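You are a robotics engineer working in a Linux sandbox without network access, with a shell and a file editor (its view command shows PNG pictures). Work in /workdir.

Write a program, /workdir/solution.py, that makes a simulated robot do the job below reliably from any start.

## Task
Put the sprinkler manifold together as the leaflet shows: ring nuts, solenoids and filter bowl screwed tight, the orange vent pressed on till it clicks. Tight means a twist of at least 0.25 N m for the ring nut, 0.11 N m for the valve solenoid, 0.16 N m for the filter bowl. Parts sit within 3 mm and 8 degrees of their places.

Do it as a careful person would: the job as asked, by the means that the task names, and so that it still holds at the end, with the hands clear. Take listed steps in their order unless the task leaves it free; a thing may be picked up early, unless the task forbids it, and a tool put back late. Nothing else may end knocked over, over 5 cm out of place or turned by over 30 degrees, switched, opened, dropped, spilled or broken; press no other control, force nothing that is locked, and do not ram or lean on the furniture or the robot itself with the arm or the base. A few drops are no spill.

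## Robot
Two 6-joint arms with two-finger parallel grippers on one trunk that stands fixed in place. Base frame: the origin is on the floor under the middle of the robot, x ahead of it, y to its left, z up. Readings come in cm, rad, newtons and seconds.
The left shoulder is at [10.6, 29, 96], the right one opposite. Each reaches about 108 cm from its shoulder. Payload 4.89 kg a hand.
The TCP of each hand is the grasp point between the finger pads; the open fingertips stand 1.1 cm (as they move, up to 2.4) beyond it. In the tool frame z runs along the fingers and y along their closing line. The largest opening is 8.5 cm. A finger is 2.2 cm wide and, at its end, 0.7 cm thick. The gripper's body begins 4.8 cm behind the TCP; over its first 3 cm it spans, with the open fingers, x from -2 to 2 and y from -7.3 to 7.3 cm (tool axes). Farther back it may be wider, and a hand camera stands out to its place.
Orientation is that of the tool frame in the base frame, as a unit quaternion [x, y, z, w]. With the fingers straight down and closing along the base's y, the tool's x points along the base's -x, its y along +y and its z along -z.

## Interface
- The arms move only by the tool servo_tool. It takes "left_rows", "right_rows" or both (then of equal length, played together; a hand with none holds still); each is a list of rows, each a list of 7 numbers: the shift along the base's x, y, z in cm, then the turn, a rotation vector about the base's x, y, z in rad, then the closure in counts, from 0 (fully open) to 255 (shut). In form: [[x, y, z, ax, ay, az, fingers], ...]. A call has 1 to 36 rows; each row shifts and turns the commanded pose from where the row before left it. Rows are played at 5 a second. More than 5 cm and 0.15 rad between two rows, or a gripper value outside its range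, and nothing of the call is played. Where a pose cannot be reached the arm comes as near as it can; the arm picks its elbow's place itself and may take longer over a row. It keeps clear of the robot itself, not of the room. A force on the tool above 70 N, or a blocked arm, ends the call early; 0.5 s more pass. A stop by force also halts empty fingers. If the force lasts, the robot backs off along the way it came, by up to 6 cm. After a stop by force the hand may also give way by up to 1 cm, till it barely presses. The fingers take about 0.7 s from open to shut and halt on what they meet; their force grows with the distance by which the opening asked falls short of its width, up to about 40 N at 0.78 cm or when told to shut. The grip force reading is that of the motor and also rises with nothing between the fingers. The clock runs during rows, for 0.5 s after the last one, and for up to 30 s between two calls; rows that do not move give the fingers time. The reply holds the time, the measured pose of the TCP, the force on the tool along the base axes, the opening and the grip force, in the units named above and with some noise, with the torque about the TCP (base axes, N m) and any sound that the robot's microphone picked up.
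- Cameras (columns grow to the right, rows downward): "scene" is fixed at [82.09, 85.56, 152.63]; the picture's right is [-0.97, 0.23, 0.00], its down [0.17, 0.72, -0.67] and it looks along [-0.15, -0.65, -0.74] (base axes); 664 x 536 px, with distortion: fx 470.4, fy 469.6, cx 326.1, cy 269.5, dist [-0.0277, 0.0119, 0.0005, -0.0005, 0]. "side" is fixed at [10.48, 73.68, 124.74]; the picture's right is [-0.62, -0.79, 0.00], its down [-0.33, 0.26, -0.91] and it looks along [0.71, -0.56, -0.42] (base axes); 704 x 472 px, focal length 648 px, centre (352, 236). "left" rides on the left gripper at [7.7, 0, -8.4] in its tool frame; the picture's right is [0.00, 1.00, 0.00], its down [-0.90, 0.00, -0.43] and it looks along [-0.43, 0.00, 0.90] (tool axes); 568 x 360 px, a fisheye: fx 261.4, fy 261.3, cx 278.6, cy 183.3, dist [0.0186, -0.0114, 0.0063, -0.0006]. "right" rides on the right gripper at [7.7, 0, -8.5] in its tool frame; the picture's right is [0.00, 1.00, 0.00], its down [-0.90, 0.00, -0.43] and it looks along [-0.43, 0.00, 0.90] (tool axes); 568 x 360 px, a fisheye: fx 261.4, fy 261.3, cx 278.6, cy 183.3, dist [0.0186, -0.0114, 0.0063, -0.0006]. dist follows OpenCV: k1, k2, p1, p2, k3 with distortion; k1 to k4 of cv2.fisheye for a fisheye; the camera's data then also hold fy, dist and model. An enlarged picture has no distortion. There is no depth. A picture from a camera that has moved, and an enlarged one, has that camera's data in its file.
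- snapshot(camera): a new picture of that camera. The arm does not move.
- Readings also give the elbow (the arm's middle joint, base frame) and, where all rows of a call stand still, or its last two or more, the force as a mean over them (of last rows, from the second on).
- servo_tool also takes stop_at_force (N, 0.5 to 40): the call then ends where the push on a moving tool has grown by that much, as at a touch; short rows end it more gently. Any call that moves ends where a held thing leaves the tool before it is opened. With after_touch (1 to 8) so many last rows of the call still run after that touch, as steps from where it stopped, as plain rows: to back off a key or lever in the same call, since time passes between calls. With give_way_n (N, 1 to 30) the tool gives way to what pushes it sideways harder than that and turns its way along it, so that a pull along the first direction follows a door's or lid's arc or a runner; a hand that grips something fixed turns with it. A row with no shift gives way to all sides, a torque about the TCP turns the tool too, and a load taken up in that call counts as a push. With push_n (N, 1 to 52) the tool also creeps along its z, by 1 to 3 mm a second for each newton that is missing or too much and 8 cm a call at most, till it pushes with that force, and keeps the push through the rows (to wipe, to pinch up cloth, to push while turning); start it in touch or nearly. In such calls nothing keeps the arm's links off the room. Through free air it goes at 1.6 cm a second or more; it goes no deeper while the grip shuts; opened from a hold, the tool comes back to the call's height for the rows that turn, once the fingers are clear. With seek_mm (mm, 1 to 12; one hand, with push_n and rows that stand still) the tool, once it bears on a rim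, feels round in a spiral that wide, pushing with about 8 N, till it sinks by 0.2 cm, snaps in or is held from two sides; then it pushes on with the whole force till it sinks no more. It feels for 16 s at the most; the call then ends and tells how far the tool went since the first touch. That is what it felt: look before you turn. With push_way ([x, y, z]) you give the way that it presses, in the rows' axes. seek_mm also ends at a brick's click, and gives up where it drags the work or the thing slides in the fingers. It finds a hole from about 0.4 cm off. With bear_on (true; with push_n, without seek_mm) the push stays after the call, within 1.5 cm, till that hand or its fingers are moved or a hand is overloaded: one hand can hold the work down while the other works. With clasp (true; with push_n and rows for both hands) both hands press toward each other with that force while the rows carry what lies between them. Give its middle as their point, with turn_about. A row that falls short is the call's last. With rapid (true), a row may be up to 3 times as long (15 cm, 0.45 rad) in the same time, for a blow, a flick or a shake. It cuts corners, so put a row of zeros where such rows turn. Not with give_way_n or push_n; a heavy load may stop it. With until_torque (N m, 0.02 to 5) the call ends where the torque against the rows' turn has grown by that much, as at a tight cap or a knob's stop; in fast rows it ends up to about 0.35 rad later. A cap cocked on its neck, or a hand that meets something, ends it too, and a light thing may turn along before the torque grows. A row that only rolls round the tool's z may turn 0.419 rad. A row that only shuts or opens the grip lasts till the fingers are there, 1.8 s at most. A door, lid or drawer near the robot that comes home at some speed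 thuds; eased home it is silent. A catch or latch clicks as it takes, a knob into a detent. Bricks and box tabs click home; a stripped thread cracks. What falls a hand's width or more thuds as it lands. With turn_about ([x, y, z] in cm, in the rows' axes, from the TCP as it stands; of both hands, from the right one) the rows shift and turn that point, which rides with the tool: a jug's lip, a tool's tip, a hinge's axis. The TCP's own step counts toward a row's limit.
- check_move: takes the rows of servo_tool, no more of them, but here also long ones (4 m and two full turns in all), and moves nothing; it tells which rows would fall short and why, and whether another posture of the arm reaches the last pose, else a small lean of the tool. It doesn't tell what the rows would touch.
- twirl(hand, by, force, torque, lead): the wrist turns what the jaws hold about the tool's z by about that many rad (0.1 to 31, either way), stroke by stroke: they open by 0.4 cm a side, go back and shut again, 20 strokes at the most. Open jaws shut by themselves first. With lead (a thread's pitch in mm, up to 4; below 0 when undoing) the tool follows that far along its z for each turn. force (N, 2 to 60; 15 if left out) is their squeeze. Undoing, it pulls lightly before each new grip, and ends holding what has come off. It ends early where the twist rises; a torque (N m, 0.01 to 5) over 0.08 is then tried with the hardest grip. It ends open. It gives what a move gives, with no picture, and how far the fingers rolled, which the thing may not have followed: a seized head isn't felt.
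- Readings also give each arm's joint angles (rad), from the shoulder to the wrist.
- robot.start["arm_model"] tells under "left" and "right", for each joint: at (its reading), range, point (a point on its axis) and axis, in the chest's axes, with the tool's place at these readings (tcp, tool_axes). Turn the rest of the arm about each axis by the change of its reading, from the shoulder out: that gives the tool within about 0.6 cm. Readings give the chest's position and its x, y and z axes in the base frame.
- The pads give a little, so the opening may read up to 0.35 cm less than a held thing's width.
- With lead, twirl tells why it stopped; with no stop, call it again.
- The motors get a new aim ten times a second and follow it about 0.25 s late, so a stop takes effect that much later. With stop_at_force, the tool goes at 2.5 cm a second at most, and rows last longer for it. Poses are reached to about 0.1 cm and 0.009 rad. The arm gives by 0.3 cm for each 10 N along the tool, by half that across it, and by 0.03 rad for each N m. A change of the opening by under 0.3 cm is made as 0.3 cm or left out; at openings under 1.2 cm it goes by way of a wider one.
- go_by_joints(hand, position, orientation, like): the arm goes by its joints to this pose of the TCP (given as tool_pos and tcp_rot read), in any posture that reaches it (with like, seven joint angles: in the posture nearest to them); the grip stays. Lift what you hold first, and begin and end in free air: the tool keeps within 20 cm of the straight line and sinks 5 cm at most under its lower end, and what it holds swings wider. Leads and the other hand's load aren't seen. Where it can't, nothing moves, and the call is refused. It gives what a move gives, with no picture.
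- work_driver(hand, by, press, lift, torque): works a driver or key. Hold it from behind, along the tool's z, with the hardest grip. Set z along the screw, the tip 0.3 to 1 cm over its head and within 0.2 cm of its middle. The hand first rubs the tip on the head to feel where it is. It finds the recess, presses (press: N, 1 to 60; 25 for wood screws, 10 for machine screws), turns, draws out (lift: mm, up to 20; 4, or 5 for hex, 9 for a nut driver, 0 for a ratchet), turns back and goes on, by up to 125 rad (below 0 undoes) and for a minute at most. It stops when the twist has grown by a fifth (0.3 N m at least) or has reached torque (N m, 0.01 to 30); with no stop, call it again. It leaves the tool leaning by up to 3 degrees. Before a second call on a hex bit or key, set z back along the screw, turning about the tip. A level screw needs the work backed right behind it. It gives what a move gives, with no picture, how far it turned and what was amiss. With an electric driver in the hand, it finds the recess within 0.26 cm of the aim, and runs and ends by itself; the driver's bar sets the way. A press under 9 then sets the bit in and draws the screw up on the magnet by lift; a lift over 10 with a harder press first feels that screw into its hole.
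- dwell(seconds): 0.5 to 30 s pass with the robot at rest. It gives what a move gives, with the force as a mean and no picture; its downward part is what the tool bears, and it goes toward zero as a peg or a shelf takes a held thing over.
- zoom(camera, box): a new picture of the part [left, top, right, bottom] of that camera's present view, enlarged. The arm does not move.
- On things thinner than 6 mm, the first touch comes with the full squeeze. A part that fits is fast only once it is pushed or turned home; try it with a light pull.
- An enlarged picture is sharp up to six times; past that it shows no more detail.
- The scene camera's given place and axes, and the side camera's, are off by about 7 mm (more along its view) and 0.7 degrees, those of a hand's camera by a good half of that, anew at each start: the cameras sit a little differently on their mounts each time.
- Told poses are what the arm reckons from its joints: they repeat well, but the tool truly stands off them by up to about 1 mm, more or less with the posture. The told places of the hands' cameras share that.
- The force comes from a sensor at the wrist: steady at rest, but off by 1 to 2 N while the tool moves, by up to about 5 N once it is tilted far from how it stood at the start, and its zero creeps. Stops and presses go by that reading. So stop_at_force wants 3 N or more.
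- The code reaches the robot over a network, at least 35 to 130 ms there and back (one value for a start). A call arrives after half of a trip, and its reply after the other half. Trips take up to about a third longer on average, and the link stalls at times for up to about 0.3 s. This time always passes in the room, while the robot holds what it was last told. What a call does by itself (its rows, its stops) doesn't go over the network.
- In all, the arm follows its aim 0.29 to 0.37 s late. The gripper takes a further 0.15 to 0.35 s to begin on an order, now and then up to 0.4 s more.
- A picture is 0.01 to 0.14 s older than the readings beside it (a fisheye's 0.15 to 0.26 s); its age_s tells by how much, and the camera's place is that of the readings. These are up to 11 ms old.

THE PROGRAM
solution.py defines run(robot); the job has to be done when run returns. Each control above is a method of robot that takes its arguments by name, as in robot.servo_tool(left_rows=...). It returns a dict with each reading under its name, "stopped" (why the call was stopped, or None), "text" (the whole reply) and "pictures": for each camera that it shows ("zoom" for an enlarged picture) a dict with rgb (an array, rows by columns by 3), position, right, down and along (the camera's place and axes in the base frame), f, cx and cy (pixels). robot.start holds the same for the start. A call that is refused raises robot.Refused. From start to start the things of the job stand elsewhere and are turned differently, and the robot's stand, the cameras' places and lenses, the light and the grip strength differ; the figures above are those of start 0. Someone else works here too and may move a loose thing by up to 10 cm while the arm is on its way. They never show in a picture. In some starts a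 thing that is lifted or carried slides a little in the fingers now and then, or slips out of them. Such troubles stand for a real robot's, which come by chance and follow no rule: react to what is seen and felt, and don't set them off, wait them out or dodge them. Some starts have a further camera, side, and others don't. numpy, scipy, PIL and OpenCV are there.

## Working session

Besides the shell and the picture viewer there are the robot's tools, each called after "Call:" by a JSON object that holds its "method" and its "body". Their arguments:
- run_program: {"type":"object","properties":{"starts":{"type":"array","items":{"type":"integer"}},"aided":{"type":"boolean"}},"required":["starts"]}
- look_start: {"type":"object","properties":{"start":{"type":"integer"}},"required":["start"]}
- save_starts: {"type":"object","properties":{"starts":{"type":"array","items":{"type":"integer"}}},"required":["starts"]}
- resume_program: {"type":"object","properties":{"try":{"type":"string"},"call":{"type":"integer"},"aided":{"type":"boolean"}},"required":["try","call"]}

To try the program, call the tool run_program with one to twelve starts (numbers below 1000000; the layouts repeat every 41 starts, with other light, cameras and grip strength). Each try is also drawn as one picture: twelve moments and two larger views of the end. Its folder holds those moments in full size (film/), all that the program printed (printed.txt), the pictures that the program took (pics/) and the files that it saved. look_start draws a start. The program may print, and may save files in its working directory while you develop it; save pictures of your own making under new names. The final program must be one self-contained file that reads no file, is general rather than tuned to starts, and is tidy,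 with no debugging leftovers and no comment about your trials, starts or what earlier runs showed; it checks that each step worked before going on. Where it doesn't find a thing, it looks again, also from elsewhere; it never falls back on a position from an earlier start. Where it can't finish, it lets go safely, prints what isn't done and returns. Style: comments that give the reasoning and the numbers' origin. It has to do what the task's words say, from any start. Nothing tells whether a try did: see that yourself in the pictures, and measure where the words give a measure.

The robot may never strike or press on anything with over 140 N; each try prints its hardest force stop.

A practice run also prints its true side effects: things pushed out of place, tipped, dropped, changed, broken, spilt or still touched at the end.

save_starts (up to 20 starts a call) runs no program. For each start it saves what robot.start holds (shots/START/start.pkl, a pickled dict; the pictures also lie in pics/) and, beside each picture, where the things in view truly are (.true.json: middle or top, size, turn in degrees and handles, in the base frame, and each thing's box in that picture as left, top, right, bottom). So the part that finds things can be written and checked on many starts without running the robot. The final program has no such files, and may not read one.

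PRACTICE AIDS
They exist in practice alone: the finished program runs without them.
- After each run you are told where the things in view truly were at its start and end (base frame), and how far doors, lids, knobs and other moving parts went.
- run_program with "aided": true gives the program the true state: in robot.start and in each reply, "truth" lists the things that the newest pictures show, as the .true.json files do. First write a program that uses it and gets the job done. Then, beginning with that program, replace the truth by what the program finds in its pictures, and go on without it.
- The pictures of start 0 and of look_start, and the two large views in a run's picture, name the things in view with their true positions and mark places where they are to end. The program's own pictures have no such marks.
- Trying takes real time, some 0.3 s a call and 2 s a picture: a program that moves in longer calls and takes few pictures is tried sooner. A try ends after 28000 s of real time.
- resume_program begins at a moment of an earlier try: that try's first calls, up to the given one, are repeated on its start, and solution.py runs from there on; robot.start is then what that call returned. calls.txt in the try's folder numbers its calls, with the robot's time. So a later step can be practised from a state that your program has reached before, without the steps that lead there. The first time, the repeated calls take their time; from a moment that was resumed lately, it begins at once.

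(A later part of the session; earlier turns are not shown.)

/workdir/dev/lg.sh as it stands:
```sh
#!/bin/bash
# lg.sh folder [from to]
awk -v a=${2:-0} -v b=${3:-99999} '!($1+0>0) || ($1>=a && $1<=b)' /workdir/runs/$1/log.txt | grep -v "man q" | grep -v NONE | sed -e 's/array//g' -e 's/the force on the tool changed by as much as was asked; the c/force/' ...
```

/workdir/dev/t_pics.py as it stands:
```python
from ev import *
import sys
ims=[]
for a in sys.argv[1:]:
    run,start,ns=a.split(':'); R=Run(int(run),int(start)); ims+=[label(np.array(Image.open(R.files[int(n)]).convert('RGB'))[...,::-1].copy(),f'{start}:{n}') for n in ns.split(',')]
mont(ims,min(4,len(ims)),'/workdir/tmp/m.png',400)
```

```bash
cd /workdir; dev/lg.sh 033_start185 636 800 | cut -c1-140; grep KEPT runs/033_start1{66,85}/log.txt | sed 's/.*gap/gap/'; cd dev;  python3 t_pics.py 033:185:$(grep KEPT ../runs/033_start185/log.txt | sed 's/.*pic//') 033:166:$(grep KEPT ../runs/033_start166/log.txt | sed 's/.*pic//') 033:164:63,65
```

```text
spring: harness drop
spring: the spring is not where it was
spring: harness drop
 636 c302 examine spring left OK [69.27 37.75 74.67] tilt 87 e0.67 c0.39 err (([ 0.07, 0.05, -0.13]), 90) pic114
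 636 c302 recheck
 644 c308 examine spring left OK [82.28 30.47 80.55] tilt 0 e0.80 c0.79 err (([-0.12, 0.07, -0.05]), 0) seat [-0.08 0.01 -0.04] pic117
 653 c314 examine diaphragm left OK [73.35 31.21 80.21] tilt 0 e0.91 c0.79 err (([-0.15, 0.11, 0.11]), 0) seat [-0.05 0.04 0.1 ] pic120
 665 c320 examine spring left OK [69.26 37.77 74.73] tilt 87 e0.68 c0.38 err (([ 0.06, 0.07, -0.07]), 90) pic123
 665 c320 pick left ROUGH hand tilt 57 held [0. 0. 2.94] lean 150 w1.6
 683 c325 pre e0.74 c0.41 d [-0. 0.01 -0. ] err (([ 0.06, 0.07, -0.07]), 90) gap 2.24 pic126
 693 c330 load e0.65 d [ 0.03 -0. 0.01] turned 0.2 tilt 93 err(tool) (([-0.03, 0.14, -0.04]), 90) gap 1.56 pic127
 693 c330 set_down
 712 c335 ~ servo {'stop_at_force': 4} force [] [76.88 43.85 78.21] F [-2.6 -0.7 1.1] Mz -0.2 gap 1.56
 712 c335 lowered [75.02 45.01 76.2 ] low 1.17 rest 5.45 tilt 105
 728 c345 examine spring left OK [74.9 44.98 75.92] tilt 88 e0.70 c0.37 err (([-0.1 , 0.08, -0.08]), 90) pic128
 728 c345 pick left stage hand tilt 43 held [-0.2 0. 2.29] lean -45 w1.6
 736 c349 pre e0.59 c0.46 d [0. 0.01 0. ] err (([-0.1 , 0.08, -0.08]), 90) gap 2.72 pic131
 745 c353 load e0.40 d [ 0.01 -0.01 0.41] turned 0.2 tilt 88 err(tool) (([-0.03, 0.04, 0.45]), 89) gap 1.56 pic132
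 745 c353 set_down
 752 c356 load e0.14 KEPT d [0. 0. 0.] turned 0.0 tilt 0 err(tool) (([0.02, 0.06, 0.49]), 1) gap 1.56 pic133
 757 c358 ~ servo {'stop_at_force': 4} force [] [75.53 58.38 77.8 ] F [ 1.4 -1.8 0.3] Mz 0.06 gap 1.56
 757 c358 lowered [76.99 57.01 75.96] low 0.89 rest 5.45 tilt 0
 771 c367 examine spring left OK [76.58 57.26 76.29] tilt 0 e0.82 c0.76 err (([-0.12, 0.06, -0.01]), 0) pic134
 771 c367 pick left SEAT hand tilt 0 held [0.55 0. 2.44] lean 0 w1.6
 778 c371 pre e0.85 c0.49 d [0.03 0. 0.01] err (([-0.12, 0.06, -0.01]), 0) gap 2.75 pic137
 787 c375 load e1.04 d [0.02 0.01 0.01] turned 0.2 tilt 0 err(tool) (([0.12, 0.04, 0.06]), 0) gap 1.56 pic138
 793 c377 load e1.07 d [-0. 0. -0.] turned 0.1 tilt 0 err(tool) (([0.12, 0.04, 0.03]), 0) gap 1.56 pic139
bonnet: the part slipped out of the fingers
ring nut: harness drop
The manifold is put together.
gap 1.56 pic159
gap 1.56 pic133
```

View /workdir/tmp/m.png

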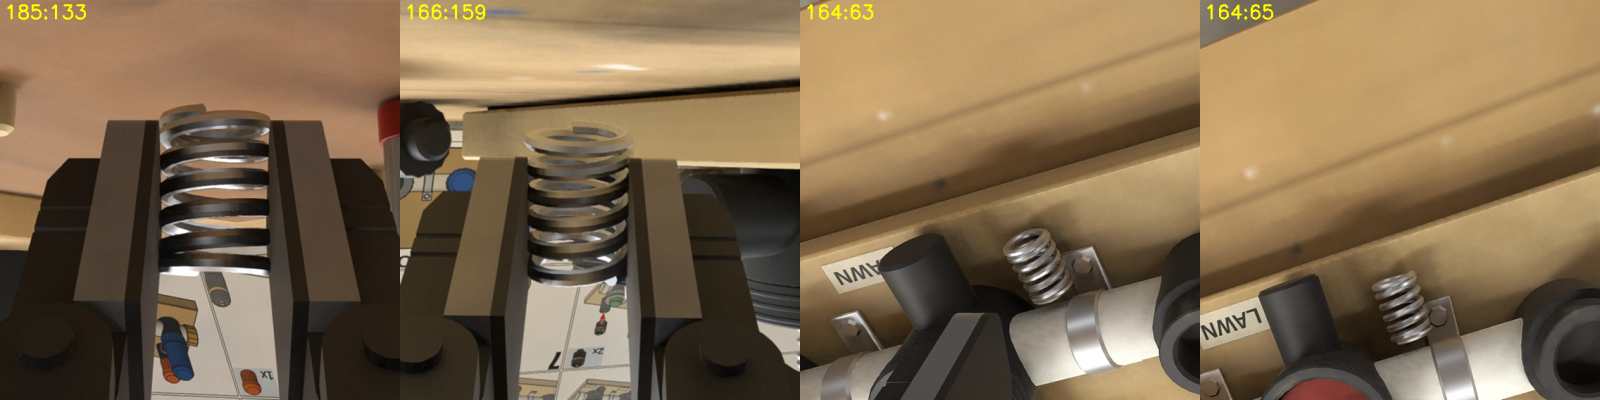

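```bash
cd /workdir; cat dev/build.sh; wc -l src/*.py
```

```text
#!/bin/bash
cd /workdir; cat src/[a-z]_*.py "$@" > solution.py; python3 -m py_compile solution.py
   332 src/a_shapes.py
   366 src/b_vision.py
   313 src/c_bench.py
   339 src/d_arm.py
   171 src/e_grasp.py
   533 src/f_job.py
  2054 total
```

```bash
cd /workdir; cat src/a_shapes.py src/b_vision.py
```

```text
"""Puts the sprinkler manifold together as its leaflet shows.

Every part is a solid of revolution, so its pose is a middle and an axis. The hand cameras
find it by laying its known shape over their pictures. The left hand, which reaches all seats
with its fingers straight down, does the fitting; a part that lies on its side or out of that
hand's reach is first stood up where it can be taken from above. Each step is checked, and
whatever has moved, slid or fallen is looked for again.

Units are cm, rad, N and N m. Shapes and colours were measured in the cameras' pictures.
"""
import contextlib
import functools
import itertools
from dataclasses import dataclass

import cv2
import numpy as np
from scipy.spatial.transform import Rotation

UP = np.array([0.0, 0.0, 1.0])


class Setback(Exception):
    """A step did not work; the part is looked for and tried again."""


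MISHAPS = (Setback, ValueError)   # numpy raises the latter for a fit to pictures that show nothing


# ---------------------------------------------------------------- geometry

def unit(v):
    v = np.asarray(v, float)
    return v / np.maximum(np.linalg.norm(v, axis=-1, keepdims=True), 1e-12)


def dot(a, b):
    return (a * b).sum(-1)


def turn(vector):
    """The rotation matrix of a rotation vector, or of each in a list."""
    return Rotation.from_rotvec(vector).as_matrix()


def turn_between(old, new):
    """The rotation vector, in base axes, from one orientation to another."""
    return Rotation.from_matrix(new @ np.swapaxes(old, -1, -2)).as_rotvec()


def spin(angle):
    """A turn about the vertical."""
    return turn(np.outer(angle, UP)).reshape(np.shape(angle) + (3, 3))


def frame(axis, toward=(1.0, 0.013, 0.007)):
    """Axes (as columns) with z along `axis` and x as near to `toward` as can be."""
    z = unit(axis)
    y = unit(np.cross(z, toward))
    return np.stack([np.cross(y, z), y, z], -1)


def angle_between(a, b):
    return np.arccos(np.clip(dot(unit(a), unit(b)), -1, 1))


def carried(points, at, axes):
    """Points of a body in the base frame, for one pose of it or for many."""
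    return points @ np.swapaxes(axes, -1, -2) + at[..., None, :]


def circle(count):
    """Evenly spread level directions."""
    return spin(np.arange(count) * 2 * np.pi / count)[:, :, 0]


class Lathe:
    """A solid of revolution; its outline of (radius, height) runs up the outside."""

    CELL, BORDER = 0.025, 0.6

    def __init__(self, outline, at=(0, 0, 0), axis=UP):
        self.outline = np.array(outline, float)
        self.at, self.axes = np.array(at, float), frame(axis)
        self.corner = np.array([0, self.outline[:, 1].min() - self.BORDER])
        corners = np.round((self.outline - self.corner) / self.CELL).astype(np.int32)
        solid = np.zeros(corners.max(0)[::-1] + int(self.BORDER / self.CELL), np.uint8)
        cv2.fillPoly(solid, [corners], 1)
        self.table = self.CELL * (cv2.distanceTransform(1 - solid, cv2.DIST_L2, 5)
                                  - cv2.distanceTransform(solid, cv2.DIST_L2, 5))

    def distance(self, points):
        """Signed distance from the surface (below 0 inside); it levels off at BORDER."""
        local = (points - self.at) @ self.axes
        column = np.hypot(local[..., 0], local[..., 1]) / self.CELL + 0.5
        row = (local[..., 2] - self.corner[1]) / self.CELL + 0.5
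        rows, columns = self.table.shape
        return self.table[row.clip(0, rows - 1).astype(int), column.clip(0, columns - 1).astype(int)]

    def edges(self, eye, step):
        """Points and tangents on the rims, and on the flanks' silhouettes as seen from `eye`."""
        eye = (eye - self.at) @ self.axes
        points, tangents = [], []
        for (r, z), (r2, z2) in zip(self.outline, np.roll(self.outline, -1, 0)):
            if r > 0:
                out = circle(max(12, int(2 * np.pi * r / step)))
                points.append(r * out + z * UP)
                tangents.append(np.cross(UP, out))
            if z2 - z > step and min(r, r2) > 0:
                slope = (r2 - r) / (z2 - z)
                grazing = (r + slope * (eye[2] - z)) / max(np.hypot(*eye[:2]), 1e-6)
                if abs(grazing) < 1:
                    rise = np.arange(step / 2, z2 - z, step)[:, None]
                    for sign in (-1, 1):
                        out = spin(np.arctan2(eye[1], eye[0]) + sign * np.arccos(grazing))[:, 0]
                        points.append((r + slope * rise) * out + (z + rise) * UP)
                        tangents.append(np.tile(unit(slope * out + UP), (len(rise), 1)))
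        return np.vstack(points) @ self.axes.T + self.at, np.vstack(tangents) @ self.axes.T

    def skin(self):
        """Points all over the surface, close enough to leave no hole in the height map."""
        ends = zip(self.outline, np.roll(self.outline, -1, 0))
        rings = np.vstack([np.linspace(a, b, int(np.linalg.norm(b - a) / 0.13) + 2) for a, b in ends])
        points = np.vstack([r * circle(int(48 * r) + 1) + z * UP for r, z in rings])
        return points @ self.axes.T + self.at


class Wire:
    """Straight edges, given by their ends, which hide nothing."""

    def __init__(self, lines):
        self.lines = np.array(lines, float)

    def distance(self, points):
        return np.ones(points.shape[:-1])

    def edges(self, eye, step):
        runs = [np.linspace(a, b, int(np.linalg.norm(b - a) / step) + 2) for a, b in self.lines]
        return np.vstack(runs), np.vstack([np.tile(unit(run[-1] - run[0]), (len(run), 1)) for run in runs])


def rod(radius, low, high):
    return [(0, low), (radius, low), (radius, high), (0, high)]


# ---------------------------------------------------------------- the things of the job

@dataclass(eq=False)
class Kind:
    """One kind of part. Its own heights count from its underside, seat heights from the bench."""

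    name: str
    outline: list      # (radius, height)
    paint: list        # (from this height on, colour)
    holds: list        # (height, width) of places where fingers get a grip; the first is the best
    seats: list        # (x, y) on the manifold
    rim: float         # its underside may first touch something at this height,
    ledge: float       # and can catch on nothing lower than this,
    rest: float        # comes to rest here when it is put on,
    home: float        # and ends here
    pitch: float = 0   # of its thread, in mm
    tight: float = 0   # the twist that the task asks for
    either_way_up: bool = False

    def __post_init__(self):
        self.radius, self.height = np.max(self.outline, 0)
        self.size = np.hypot(self.radius, self.height / 2)   # of a ball round it
        self.solid = Lathe(np.array(self.outline) - [0, self.height / 2])

    def hoops(self):
        """Points round its rims, on which alone it can rest."""
        return np.vstack([r * circle(12) + z * UP for r, z in self.solid.outline if r > 0])

    def area(self):
        """Of its outline, as a mean over the ways to look at it."""
        return self.dots[2][:, :160].sum(1).mean()

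    def dots(self):
        """What it looks like from each tenth degree off its axis: points, colour and area.

        160 points lie on the surface in sight. 60 more form a halo just outside of it, where
        its colours must not show; they bear the number after the last colour.
        """
        random = np.random.default_rng(0)
        size = self.size + 0.4
        points, colours, areas = [], [], []
        for angle in np.radians(np.arange(0, 181, 10)):
            sight = turn([0, angle, 0])
            starts = random.uniform(-size, size, (2500, 2)) @ sight[:, :2].T
            rays = starts[:, None] + np.arange(-size, size, 0.06)[:, None] * sight[:, 2]
            distance = self.solid.distance(rays)
            miss = distance.min(1)
            met = rays[np.arange(len(rays)), np.maximum(distance, 0).argmin(1)]
            on, halo = met[miss <= 0], met[(miss > 0.06) & (miss < 0.36)]
            share = (2 * size) ** 2 / len(rays)
            areas.append(np.r_[[share * len(on) / 160] * 160, [share * len(halo) / 60] * 60])
            on, halo = np.resize(on, (160, 3)), np.resize(halo, (60, 3))
            band = np.searchsorted([z for z, _ in self.paint[1:]], on[:, 2] + self.height / 2)
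            points.append(np.r_[on, halo])
            colours.append(np.r_[band, [len(self.paint)] * 60])
        return np.array(points, np.float32), np.array(colours), np.array(areas)


@dataclass(eq=False)
class Part:
    kind: Kind
    middle: np.ndarray
    axis: np.ndarray   # from its underside to its top

    @property
    def skin(self):
        return self.kind.solid.skin @ frame(self.axis).T + self.middle

    @property
    def solid(self):
        return Lathe(self.kind.solid.outline, self.middle, self.axis)

    def carried(self, at, axes):
        """From the frame of a body with this pose to the base frame."""
        return Part(self.kind, at + axes @ self.middle, axes @ self.axis)

    def seen_from(self, at, axes):
        return Part(self.kind, (self.middle - at) @ axes, self.axis @ axes)


VALVES, PORTS = [(0, -2.4), (9, -2.4)], [(0, 4.2), (9, 4.2)]
FILTER_HEAD, VENT_POST = [(-9, -2.4)], [(-9, 4.2)]

DIAPHRAGM = Kind(
    "diaphragm", [(0, 0), (1.85, 0), (1.85, 0.3), (0.5, 0.3), (0.5, 1.85), (0.35, 2), (0, 2)],
    [(0, "maroon"), (0.36, "white")], [(1.5, 1.0), (0.15, 3.7)], VALVES, 6.2, 5.9, 5.1, 5.1)
SPRING = Kind(
    "spring", [(0.6, 0), (0.8, 0), (0.8, 2.2), (0.6, 2.2)],
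    [(0, "steel")], [(1.6, 1.6), (1.1, 1.6)], VALVES, 7.1, 6.7, 5.45, 5.45, either_way_up=True)
BONNET = Kind(
    "bonnet", [(0, 0), (1.9, 0), (1.9, 0.7), (2.35, 0.7), (2.35, 1), (1.5, 1), (1.5, 2.6),
               (1.3, 2.8), (0, 2.8)],
    [(0, "green")], [(2.2, 3.0), (0.85, 4.7)], VALVES, 7.7, 6.2, 5.5, 5.5)
NUT = Kind(
    "ring nut", [(2.5, 0), (2.87, 0), (2.87, 1.5), (2.78, 1.8), (1.62, 1.8), (1.62, 1.5), (2.5, 1.5)],
    [(0, "grey")], [(1.2, 5.8), (0.6, 5.8)], VALVES, 8.3, 6.5, 5.8, 5.2, pitch=3, tight=0.25)
SOLENOID = Kind(
    "solenoid", [(0, 0), (0.55, 0), (0.7, 0.15), (0.7, 1), (1.28, 1), (1.28, 3), (1.28, 3.5),
                 (1.28, 4.2), (1.08, 4.4), (0.27, 4.4), (0.27, 4.8), (0, 4.8)],
    [(0, "black"), (3, "yellow"), (3.5, "black"), (4.45, "brass")], [(3.3, 2.6), (2.4, 2.6)],
    PORTS, 6.0, 5.85, 5.4, 5.0, pitch=2, tight=0.11)
SCREEN = Kind(
    "filter screen", [(0, 0), (0.98, 0), (1.1, 0.12), (1.1, 0.8), (1, 0.8), (1, 5), (1.1, 5), (1.1, 5.68),
                      (0.98, 5.8), (0, 5.8)],
    [(0, "red"), (0.82, "mesh"), (4.98, "red")], [(4.6, 2.2), (2.9, 2.2), (1.7, 2.2)],
    FILTER_HEAD, 6.2, 6.0, 5.0, 5.0, either_way_up=True)
BOWL = Kind(
    "filter bowl", [(1.83, 0), (2.12, 0), (2.12, 1.6), (1.86, 1.6), (1.86, 6.3), (1.45, 6.7), (0, 6.7),
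                    (0, 5.5), (1.45, 1.5)],
    [(0, "blue")], [(4.9, 3.75), (3.5, 3.75)], FILTER_HEAD, 10.8, 6.2, 5.65, 5.05, pitch=3, tight=0.16)
VENT = Kind(
    "air vent", [(0.8, 0), (1.27, 0), (1.27, 2.1), (1.46, 2.1), (1.46, 2.8), (1.05, 3.2), (0, 3.2),
                 (0, 2.1), (0.8, 2.1)],
    [(0, "orange")], [(2.3, 2.9), (0.9, 2.55)], VENT_POST, 7.0, 6.7, 5.1, 5.0)
LEAFLET_ORDER = [DIAPHRAGM, SPRING, BONNET, NUT, SOLENOID, SCREEN, BOWL, VENT]

# The bare manifold, about the middle of its base's underside, with x along the main pipe.
BASE_SIZE = np.array([27.0, 15.0, 2.0])
MANIFOLD_BODY = (
    [Lathe([(0, 2), (2.4, 2), (2.4, 6.2), (2, 6.2), (2, 5.1), (0, 5.1)], (x, y, 0)) for x, y in VALVES]
    + [Lathe([(0, 2), (1.2, 2), (1.2, 6), (0.75, 6), (0.75, 5), (0, 5)], (x, y, 0)) for x, y in PORTS]
    + [Lathe([(0, 2), (2, 2), (2, 5), (1.7, 5), (1.7, 6.2), (1.15, 6.2), (1.15, 5), (0, 5)], (x, y, 0))
       for x, y in FILTER_HEAD]
    + [Lathe([(0, 2), (1.2, 2), (1.2, 5), (0.75, 5), (0.75, 6.85), (0.6, 7), (0, 7)], (x, y, 0))
       for x, y in VENT_POST]
    + [Lathe(rod(1.1, -7.1, y), (x, 0, 3.4), (0, 1, 0)) for x, y in VALVES]
    + [Lathe(rod(0.8, -2.4, y), (x, 0, 3.4), (0, 1, 0)) for x, y in PORTS + VENT_POST]
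    + [Lathe([(0, -13.3), (1.6, -13.3), (1.6, -11.7), (1.3, -11.7), (1.3, 12), (1.6, 12), (1.6, 13.4),
              (0, 13.4)], (0, -2.4, 3.4), (1, 1e-9, 0))])
# Where the main pipe can be gripped: (x, y, z) and width.
PIPE_HOLDS = [((x, -2.4, 3.4), 3.2) for x in (-12.7, 12.7)] + [((x, -2.4, 3.4), 2.8) for x in (-4.5, 4.5)]
# Spots on it, seen from above, whose colours tell where it stands and which way round.
MANIFOLD_MARKS = {
    "black": np.vstack([np.r_[seat, 6] + radius * circle(count) for seats, radius, count in (
        (VALVES, 1.9, 10), (FILTER_HEAD, 1.4, 8), (PORTS, 0.8, 6)) for seat in seats]
        + [[(x, y, 4.2) for x, _ in VALVES for y in (-6.5, -5.5)],
           [(x, y, 4.2) for x, _ in PORTS + VENT_POST for y in (1, 2)]]),
    "brass": np.array([(-12.5, y, 4.7) for y in (-3.2, -2.4, -1.6)] + [(-9, 4.2, 6.7)]),
    "white": np.array([(x, y, 4.6) for x in (-6, -3.2, 3.2, 5.9, 12.7) for y in (-2.9, -1.9)]),
    "wood": np.array([(x, y, 2) for x in (-12.5, -4.5, 4.5, 12.5) for y in (1.5, 4, 6.5)]),
}

BOARD_SIZE = (24.0, 22.0)
LEAFLET_SIZE, LEAFLET_LEAN = (43.0, 30.3), np.radians(30)

# The gripper (a Robotiq 2F-85). Its fingertips swing forward as they shut.
WIDEST = 8.52
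SLIDE = 2.8   # how far a part, gripped as deep as it is here, can slide before it is past the fingertips


def fingertip(gap):
    """How far the fingertips stand beyond the TCP."""
    return np.interp(gap, [0, 1.8, 2.85, 3.85, 5.25, 6.85, WIDEST], [2.38, 2.39, 2.36, 2.26, 2.03, 1.65, 1.08])


def finger_boxes(gap):
    """Pad, its carrier, the joint behind it and the links, as (x, y, z) ranges in the tool frame."""
    y, z = gap / 2, fingertip(gap)
    boxes = [(1.1, 0.75, z - 3.75, z), (0.8, 1.35, z - 3.75, z - 1.1), (1.4, 2.4, z - 4.6, z - 3.4),
             (2.0, 3.2, z - 6.2, z - 4.4), (2.0, 5 - 0.45 * y, -9.5, z - 6.2)]
    return [((-half, half), (side * y, side * (y + thick)), (back, front))
            for half, thick, back, front in boxes for side in (-1, 1)]


# The edges of the wide open pads that the hand's own camera sees best.
PAD_EDGES = Wire([np.array(line) * [1, side, 1] for side in (-1, 1) for line in (
    [(1.1, 4.41, 0.81), (1.1, 4.86, 0.81)], [(1.1, 4.96, 0.7), (1.1, 4.96, -2.4)],
    [(1.1, 4.45, 0.7), (1.1, 4.45, -2.4)], [(1.1, 4.56, -2.62), (1.1, 4.91, -2.62)],
    [(0.6, 4.27, 1.1), (-0.6, 4.27, 1.1)], [(-1.1, 4.29, 0.5), (-1.1, 4.29, -2.2)])])

# The palm, the camera on its strut and the plug opposite.
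BODY_BOXES = [((-3, 3), (-4.3, 4.3), (-8, -6.3)), ((-3.8, 3.8), (-3.8, 3.8), (-19, -8)),
              ((3.8, 9.8), (-1.7, 1.7), (-12, -7.6)), ((-6, -3.8), (-2, 2), (-13, -8.5))]


@functools.cache
def hand_points(gap):
    """Points in the hand's boxes: close ones in the fingers' ends, which go between things, and the rest."""
    def grid(boxes, step):
        return np.float32([point for box in boxes for point in itertools.product(
< truncated lines 330-426 >
..."""
        pixels = (pixels + 0.5).clip(0, self.size - 1).astype(np.int32)
        return pixels[..., 1], pixels[..., 0]

    def hide(self, corners):
        """Leaves out of account what lies within the outline of these points."""
        at, axes = self.place()
        pixels = self.project(corners[(corners - at) @ axes[:, 2] > 0.3]).clip(-2e4, 2e4).astype(np.int32)
        if len(pixels):
            cv2.fillConvexPoly(self.clear.view(np.uint8), cv2.convexHull(pixels), 0)

    def hide_hand(self, gap):
        for box in finger_boxes(gap) + BODY_BOXES[:1]:
            corners = np.array(list(itertools.product(*box)))
            corners += 0.08 * np.sign(corners - corners.mean(0))
            self.hide(carried(corners, self.tool_at, self.tool_axes))
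        return self

    def tones(self):
        """The three numbers by which colours are told apart; the 8 calms the grain of dark pixels."""
        red, green, blue = cv2.split(np.log(cv2.GaussianBlur(np.float32(self.rgb), (0, 0), 0.7) + 8))
        return np.array([red - green, blue - green, (red + green + blue) / 3])

    def likelihood(self, colour):
        """The log of a colour's likelihood, per pixel."""
        def of(means, spreads):
            off = self.tones - np.float32(self.camera.wood + means)[:, None, None]
            off /= np.float32(spreads)[:, None, None]
            return -0.5 * (off * off).sum(0) - float(np.log(spreads).sum())

        return np.max([of(means, spreads) for name, means, spreads in COLOURS if name == colour], 0)

    def rival(self):
        """A flat chance of anything, or a part's colour where that fits far better: many are near alike."""
        best = np.float32(-1)
        for name in {name for name, _, _ in COLOURS} - WOODS:
            best = np.maximum(best, self.likelihood(name) - 3.5)
        return best

    def match(self, colour):
        """Per pixel, from 1 (surely this colour) to -1 (surely a wood or a rival); 0 where hidden."""
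        if colour not in self.matches:
            rival = np.max([self.rival] + [self.likelihood(name) for name in WOODS - {colour}], 0)
            self.matches[colour] = np.int8((self.likelihood(colour) - rival).clip(-2.5, 2.5) * 50)   # to save memory
        return self.matches[colour] * self.clear / np.float32(125)

    def layers(self, kind):
        """The matches of a kind's colours, and last the penalty for those colours in its halo."""
        own = [self.match(colour) for _, colour in kind.paint]
        return np.array(own + [-np.maximum(np.max(own, 0), 0)])

    def light(self):
        return cv2.GaussianBlur((self.rgb.astype(np.float32) / 255) ** 1.3, (0, 0), 0.8)

    def grain(self):
        """The edge at each pixel as a complex number: twice its normal's angle, and a strength up to 1."""
        slopes = cv2.Sobel(self.light, -1, 1, 0) + 1j * cv2.Sobel(self.light, -1, 0, 1)
        squares = (slopes ** 2).sum(-1) / (self.light.mean(-1) + 0.01) ** 1.5
        return squares / np.maximum(np.abs(squares), 0.4 ** 2)

    def nearest_edges(self, pixels, normals, span):
        """For each pixel the offset along its normal to a near, strong edge, and its strength."""
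        steps = np.arange(-span - 1, span + 1.1, 0.5)
        along = normals[:, None, None, ::-1] * [-1, 1] * np.array([-3, -1.5, 0, 1.5, 3])[:, None]
        grid = pixels[:, None, None] + normals[:, None, None] * steps[:, None, None] + along
        grid = grid.astype(np.float32).reshape(len(pixels), -1, 2)
        profile = cv2.remap(self.light, grid, None, cv2.INTER_LINEAR, borderMode=cv2.BORDER_REPLICATE)
        profile = profile.reshape(len(pixels), -1, 5, 3).mean(2)
        # Contrast relative to the light there, so that edges on black parts count as well.
        slope = np.linalg.norm(profile[:, 2:] - profile[:, :-2], axis=-1)
        slope *= 2.5 / (profile.mean((1, 2))[:, None] + 0.01) ** 0.75
        before, here, after, steps = slope[:, :-2], slope[:, 1:-1], slope[:, 2:], steps[2:-2]
        peaks = here * (here >= after) * (here > before)
        best = np.arange(len(pixels)), (np.sqrt(peaks) * np.exp(-(steps / span) ** 2)).argmax(1)
        bend = np.minimum(before - 2 * here + after, -1e-6)[best]
        return steps[best[1]] + (0.25 * (before - after)[best] / bend).clip(-0.5, 0.5), peaks[best]


def colour_scores(kind, middles, axes, views, layers):
    """For many poses at once: the area (cm2) that the pictures confirm, and the area in sight."""
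    points, colours, areas = kind.dots
    confirmed, in_sight = 0, 0
    for view, layer in zip(views, layers):
        sight = unit(middles - view.place()[0])
        index = np.round(np.degrees(angle_between(axes, sight)) / 10).astype(int)
        spots = middles[:, None] + points[index] @ frame(axes, sight).transpose(0, 2, 1)
        rows, columns = view.pick(view.project(spots))
        confirmed += dot(layer[colours[index], rows, columns], areas[index])
        in_sight += dot(view.clear[rows, columns] * (colours[index] < len(kind.paint)), areas[index])
    return confirmed, in_sight


def colour_quality(part, views):
    """The share of the part's colours that is where it should be, from -1 to 1."""
    layers = [view.layers(part.kind) for view in views]
    confirmed, in_sight = colour_scores(part.kind, part.middle[None], part.axis[None], views, layers)
    return confirmed[0] / max(in_sight[0], 1.0)


def search_colours(kind, views, middle, axes, reach, lean, penalty, random):
    """The few poses that explain the pictures' colours best, by a random search that narrows.

    One search begins from each of `axes`; those that are weak or repeat a better one are given
    up along the way. `reach` and `lean` are the first steps' size, and `penalty` rates poses by
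    what else is known.
    """
    layers = [view.layers(kind) for view in views]
    middles = np.tile(middle, (len(axes), 1))
    for stage in range(16):
        count, tries = len(axes), max(30, 400 // len(axes))
        steps = random.normal(size=(2, count, tries, 3)) * random.uniform(0.2, 1, (2, count, tries, 1))
        steps[:, :, 0] = 0
        middles = (middles[:, None] + steps[0] * max(reach * 0.78 ** stage, 0.04)).reshape(-1, 3)
        axes = unit(axes[:, None] + steps[1] * max(lean * 0.82 ** stage, 0.03)).reshape(-1, 3)
        scores = colour_scores(kind, middles, axes, views, layers)[0] / (kind.area * len(views))
        scores -= penalty(kind, middles, axes)
        best = scores.reshape(count, tries).argmax(1) + tries * np.arange(count)
        best = best[np.argsort(-scores[best])]
        if stage >= 4:
            repeats = np.tril(angle_between(axes[best, None], axes[best]) < 0.25, -1).any(1)
            best = best[~repeats][:max(4, count * 3 // 4)]
        middles, axes = middles[best], axes[best]
        if stage == 4:   # outlines are much the same end for end
            middles, axes = np.r_[middles, middles[:3]], np.r_[axes, -axes[:3]]
    return [Part(kind, middle, axis) for middle, axis in zip(middles, axes)]


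SIGHT_STEPS = np.r_[0.06, 0.1, 0.15, np.arange(0.22, 1.2, 0.12), np.arange(1.3, 9, 0.3)]


def edges_in_sight(solids, origin, axes, view, error, step, covers):
    """Points on a body's edges that a picture shows, their pixels, normals there, and pixels per cm.

    `covers` are other solids, in the base frame, that may hide some of them.
    """
    eye = (view.place(error)[0] - origin) @ axes
    points, tangents = map(np.vstack, zip(*[solid.edges(eye, step) for solid in solids]))
    pixels = view.project(carried(points, origin, axes), error)
    seen = view.clear[view.pick(pixels)]
    for solid, in_base in [(solid, False) for solid in solids] + [(solid, True) for solid in covers]:
        rays = points[seen, None] + unit(eye - points[seen])[:, None] * SIGHT_STEPS[:, None]
        seen[seen] = solid.distance(rays @ axes.T + origin if in_base else rays).min(1) > -0.045
    along = unit(view.project(carried(points + 0.01 * tangents, origin, axes), error) - pixels)
    return points[seen], pixels[seen], along[seen, ::-1] * [1, -1], view.focal / np.linalg.norm(eye - points.mean(0))


def edge_support(solids, origins, axes, views, step, covers=()):
    """For many poses near the first one, how well the pictures' edges run along the body's."""
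    support = np.zeros(len(origins))
    for view in views:
        points, _, normals, scale = edges_in_sight(solids, origins[0], axes[0], view, None, step, covers)
        grain = np.dstack([view.grain.real, view.grain.imag]) * view.clear[..., None]
        grain = cv2.GaussianBlur(grain, (0, 0), 0.08 * scale) @ [1, 1j]
        for some in np.array_split(np.arange(len(origins)), len(origins) // 500 + 1):
            pixels = view.pick(view.project(carried(points, origins[some], axes[some])))
            support[some] += (grain[pixels] @ (normals @ [1, -1j]) ** 2).real
    return support


def fit_edges(solids, pose, start, spread, views, spans, step, covers=(), first=None):
    """Moves a body till its edges lie on those in the pictures.

    `pose(x, view)` gives the body's origin and axes and the camera's error for the numbers x,
    which are expected within `spread` of `start`; the fit begins there, or at `first`. Edges are
    sought within each of `spans` (cm) in turn.
    Returns x and the share of the edges in sight that were met, within 0.4 mm or 0.7 pixels.
    """
    x, firmness, found = np.array(start if first is None else first, float), 1 / np.square(spread), []

    def misses(x):
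        parts = []
        for view, points, targets, normals in found:
            origin, axes, error = pose(x, view)
            parts.append(dot(view.project(points @ axes.T + origin, error) - targets, normals))
        return np.concatenate(parts)

    for span in spans:
        found, trust, slack = [], [], []
        for view in views:
            origin, axes, error = pose(x, view)
            points, pixels, normals, scale = edges_in_sight(solids, origin, axes, view, error, step, covers)
            if len(points) < 8:
                continue
            offsets, strengths = view.nearest_edges(pixels, normals, max(2.5, span * scale))
            found.append((view, points, pixels + normals * offsets[:, None], normals / scale))
            trust.append(np.minimum(1, strengths / 0.12) * (strengths > 0.04))
            slack += [max(0.04, 0.7 / scale)] * len(pixels)
        if not found:
            return x, 0.0
        trust = np.concatenate(trust)
        for narrowing in (2, 4, 6):
            miss = misses(x)
            slopes = np.array([(misses(x + nudge) - miss) / 1e-4 for nudge in 1e-4 * np.eye(len(x))]).T
            # Neighbouring points err together, so each counts as good to 1 mm only.
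            weights = trust / (1 + (miss * narrowing / span) ** 2) ** 2 / 0.1 ** 2
            x = x - np.linalg.solve(slopes.T @ (slopes * weights[:, None]) + np.diag(firmness),
                                    slopes.T @ (weights * miss) + firmness * (x - start))
    return x, float(np.mean(trust * (np.abs(misses(x)) < slack)))


def fit_part(part, views, spread=(0.3, 0.3, 0.3, 0.15, 0.15), toward=(1.0, 0.013, 0.007), covers=()):
    """Refines a pose by edges; `spread` is the doubt in shift and lean along the part's own axes."""
    axes = frame(part.axis, toward)

    def pose(x, view):
        return part.middle + axes @ x[:3], axes @ turn([x[3], x[4], 0]), view.camera.error

    x, quality = fit_edges([part.kind.solid], pose, np.zeros(5), spread, views,
                           (0.25, 0.18, 0.12, 0.08), 0.15, covers)
    middle, axes, _ = pose(x, views[0])
    return Part(part.kind, middle, axes[:, 2]), quality


# Directions to begin a search from when nothing is known of a part's axis.
ALL_WAYS = unit(np.vstack([[UP, -UP], circle(10), circle(5) + 1.1 * UP, circle(5) - 1.1 * UP]))


def best_pose(guesses, views, penalty, covers=()):
    """Refines guesses at a part's pose by edges; returns the best, and its edges' and colours' match.

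    Colours hardly tell a part's ends apart, nor a small lean, and edges lock on to whatever is
    near. So the best guess is tried again the other way up, upright and leaning to four sides.
    """
    def tried(guess):
        lean = 0.002 if guess.axis is UP else 0.15
        part, edges = fit_part(guess, views, (0.3, 0.3, 0.3, lean, lean), covers=covers)
        colours = colour_quality(part, views)
        doubt = penalty(part.kind, part.middle[None], part.axis[None])[0]
        return edges + colours - doubt, part, edges, colours

    results = [tried(guess) for guess in guesses]
    part = max(results, key=lambda result: result[0])[1]
    axes = [-part.axis, *unit(part.axis + 0.17 * circle(4) @ frame(part.axis).T)]
    if abs(part.axis[2]) > 0.8:
        axes.append(UP)
    results += [tried(Part(part.kind, part.middle, axis)) for axis in axes]
    return max(results, key=lambda result: result[0])[1:]


def fit_held(part, view, squash):
    """Measures a part that the pads hold; it is given and returned in the tool frame.

    They keep it in the plane between them, and leave `squash` of its width if it is of rubber.
    One picture tells little of depth, so a slide is believed only where it fits clearly better,
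    and one across the fingers, which is the rarer kind, only where it fits far better. The colours
    are too coarse for that, and only rule out a pose that is far off.
    """
    def pose(x, view):
        axes = np.diag([1, squash, 1]) @ turn(x[..., 3:] * [0, 1, 0]) @ frame(part.axis)
        return view.tool_at + (part.middle + x[..., :3]) @ view.tool_axes.T, view.tool_axes @ axes, view.camera.error

    def doubt(x):
        across, _, along, lean = np.abs(x).T
        return np.minimum(5 * across ** 2, 0.2) + 0.08 * along + 4 * lean / part.kind.size ** 3

    steps = np.arange(-10, 11)
    slides = np.array([(0, 0, 0, 0), *itertools.product(0.1 * steps, [0], np.arange(-0.8, SLIDE, 0.08), 0.06 * steps)])
    support = edge_support([part.kind.solid], *pose(slides, view)[:2], [view], 0.1)
    scores = support / support.max() - doubt(slides)
    in_line, straight = np.abs(slides[:, 0]) < 0.15, slides[:, 3] == 0
    best = {np.where(among, scores, -1).argmax() for among in (True, in_line, straight, in_line & straight)}
    results = []
    for start in slides[list(best | {0})]:
        x, edges = fit_edges([part.kind.solid], pose, start, (0.08, 0.08, 0.06, 0.025), [view],
                             (0.25, 0.18, 0.12, 0.08), 0.1)
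        moved = Part(part.kind, part.middle + x[:3], turn([0, x[3], 0]) @ part.axis)
        colours = colour_quality(moved.carried(view.tool_at, view.tool_axes), [view])
        results.append((moved, edges + 0.85 * min(colours, 0.4) - doubt(x) - 0.07 * start.any()))
    return max(results, key=lambda result: result[1])
```

```bash
cd /workdir; sed -n 1,110p src/b_vision.py; tail -8 src/a_shapes.py
```

```text
# ---------------------------------------------------------------- seeing

# Colours as log(red/green), log(blue/green) and log(brightness), each less that of the bench's
# wood in the same camera, which takes out its cast and gain: the mean, then the spread.
COLOURS = [
    ("wood", (0.0, 0.0, -0.1), (0.04, 0.07, 0.4)),
    ("board", (0.12, -0.03, -0.45), (0.04, 0.07, 0.35)),
    ("maroon", (0.52, 0.22, -0.55), (0.1, 0.07, 0.4)),
    ("red", (0.9, 0.16, -0.6), (0.19, 0.13, 0.45)),
    ("orange", (0.47, -0.48, -0.6), (0.11, 0.2, 0.55)),
    ("orange", (0.2, -0.1, 0.07), (0.05, 0.12, 0.15)),   # washed out where the light falls on it
    ("yellow", (0.0, -0.9, -0.3), (0.09, 0.3, 0.4)),
    ("brass", (0.08, -0.55, -0.6), (0.1, 0.25, 0.55)),
    ("green", (-0.77, -0.13, -0.6), (0.17, 0.11, 0.45)),
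    ("blue", (-0.62, 0.77, -0.6), (0.17, 0.1, 0.55)),
    ("grey", (-0.18, 0.33, -0.15), (0.055, 0.07, 0.4)),
    ("black", (-0.13, 0.3, -1.05), (0.07, 0.08, 0.35)),
    ("white", (-0.12, 0.27, 0.2), (0.07, 0.07, 0.3)),
    ("steel", (-0.12, 0.28, -0.15), (0.08, 0.09, 0.4)),
    ("mesh", (-0.12, 0.28, -0.2), (0.07, 0.08, 0.35)),
    ("mesh", (0.01, 0.11, -0.62), (0.045, 0.04, 0.2)),   # where it mirrors the bench
]
WOODS = {"wood", "board"}


class Camera:
    """What is learnt about a hand's camera: how it truly sits, and how it shows the bench's wood."""

    def __init__(self, picture, tool_at, tool_axes):
        self.focal, self.centre = picture["f"], np.array([picture["cx"], picture["cy"]])
        self.size = np.array(picture["rgb"].shape[1::-1])
        # Its told place, in the tool frame.
        self.at = (picture["position"] - tool_at) @ tool_axes
        self.axes = tool_axes.T @ frame(picture["along"], picture["right"])
        self.error = np.zeros(6)        # shift and turn from its told place, in its own axes
        self.pad_error = np.zeros(6)    # the same as the pads alone tell it
        self.tool_error = np.zeros(3)   # the fingers' shift from their told place, in the tool frame
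        self.wood = None

    def align_to_pads(self, views):
        """Finds the error from where the open pads show: up to 1 cm across the view, and 2.4 along it."""
        across, along = np.arange(-10, 11) * 0.1, np.arange(-16, 17) * 0.15
        shifts = np.array([(0, 0, 0), *itertools.product(across, across, along)])
        support = sum(edge_support([PAD_EDGES], view.tool_at - shifts @ view.told_axes.T,
                                   np.tile(view.tool_axes, (len(shifts), 1, 1)), [view], 0.15) for view in views)
        fits = []
        for _ in range(8):
            shift = shifts[support.argmax()]
            support[np.linalg.norm(shifts - shift, axis=1) < 0.3] = -np.inf
            fits.append(fit_edges([PAD_EDGES], lambda x, view: (view.tool_at, view.tool_axes, x), np.zeros(6),
                                  [0.3, 0.3, 0.6] + [0.007] * 3, views, (0.2, 0.12, 0.08, 0.06), 0.1,
                                  first=np.r_[shift, 0, 0, 0]))
        self.error = self.pad_error = max(fits, key=lambda fit: fit[1])[0]

    def error_with(self, tool_error, twist):
        """The error for another turn of the camera, with the fingertips still showing where they do."""
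        tips = (fingertip(0) * UP - self.at) @ self.axes
        seen = turn(-self.pad_error[3:]) @ (tips - self.pad_error[:3])
        return np.r_[tips + tool_error @ self.axes - turn(twist) @ seen, twist]


class View:
    """An enlarged picture, which is a pinhole view."""

    def __init__(self, picture, camera):
        self.rgb, self.camera = picture["rgb"], camera
        self.size = np.array(self.rgb.shape[1::-1])
        self.focal = picture["f"]
        self.centre = np.array([picture["cx"], picture["cy"]]) - 0.5
        self.told_at = np.array(picture["position"], float)
        self.told_axes = frame(picture["along"], picture["right"])
        self.tool_axes = self.told_axes @ camera.axes.T
        self.tool_at = self.told_at + self.tool_axes @ (camera.tool_error - camera.at)
        self.matches = {}
        self.clear = np.pad(self.rgb[3:-3, 3:-3].max(-1) > 3, 3)   # the pixels that count

    def place(self, error=None):
        error = self.camera.error if error is None else error
        return self.told_at + self.told_axes @ error[:3], self.told_axes @ turn(error[3:])

    def project(self, points, error=None):
        at, axes = self.place(error)
        local = (points - at) @ axes
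        return local[..., :2] / np.maximum(local[..., 2:], 0.3) * self.focal + self.centre

    def on_level(self, pixels, height):
        at, axes = self.place()
        rays = np.c_[(pixels - self.centre) / self.focal, np.ones(len(pixels))] @ axes.T
        return at + rays * (height - at[2]) / rays[:, 2:]

    def pick(self, pixels):
        """Row and column of these pixels; those outside the picture go to its border."""
        pixels = (pixels + 0.5).clip(0, self.size - 1).astype(np.int32)
        return pixels[..., 1], pixels[..., 0]

    def hide(self, corners):
        """Leaves out of account what lies within the outline of these points."""
        at, axes = self.place()
        pixels = self.project(corners[(corners - at) @ axes[:, 2] > 0.3]).clip(-2e4, 2e4).astype(np.int32)
        if len(pixels):
            cv2.fillConvexPoly(self.clear.view(np.uint8), cv2.convexHull(pixels), 0)

    def hide_hand(self, gap):
        for box in finger_boxes(gap) + BODY_BOXES[:1]:
            corners = np.array(list(itertools.product(*box)))
            corners += 0.08 * np.sign(corners - corners.mean(0))
            self.hide(carried(corners, self.tool_at, self.tool_axes))
        return self
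@functools.cache
def hand_points(gap):
    """Points in the hand's boxes: close ones in the fingers' ends, which go between things, and the rest."""
    def grid(boxes, step):
        return np.float32([point for box in boxes for point in itertools.product(
            *[np.linspace(a, b, int(abs(b - a) / step + 1.99)) for a, b in box])])

    return grid(finger_boxes(gap)[:4], 0.75), grid(finger_boxes(gap)[4:] + BODY_BOXES, 2.0)
```

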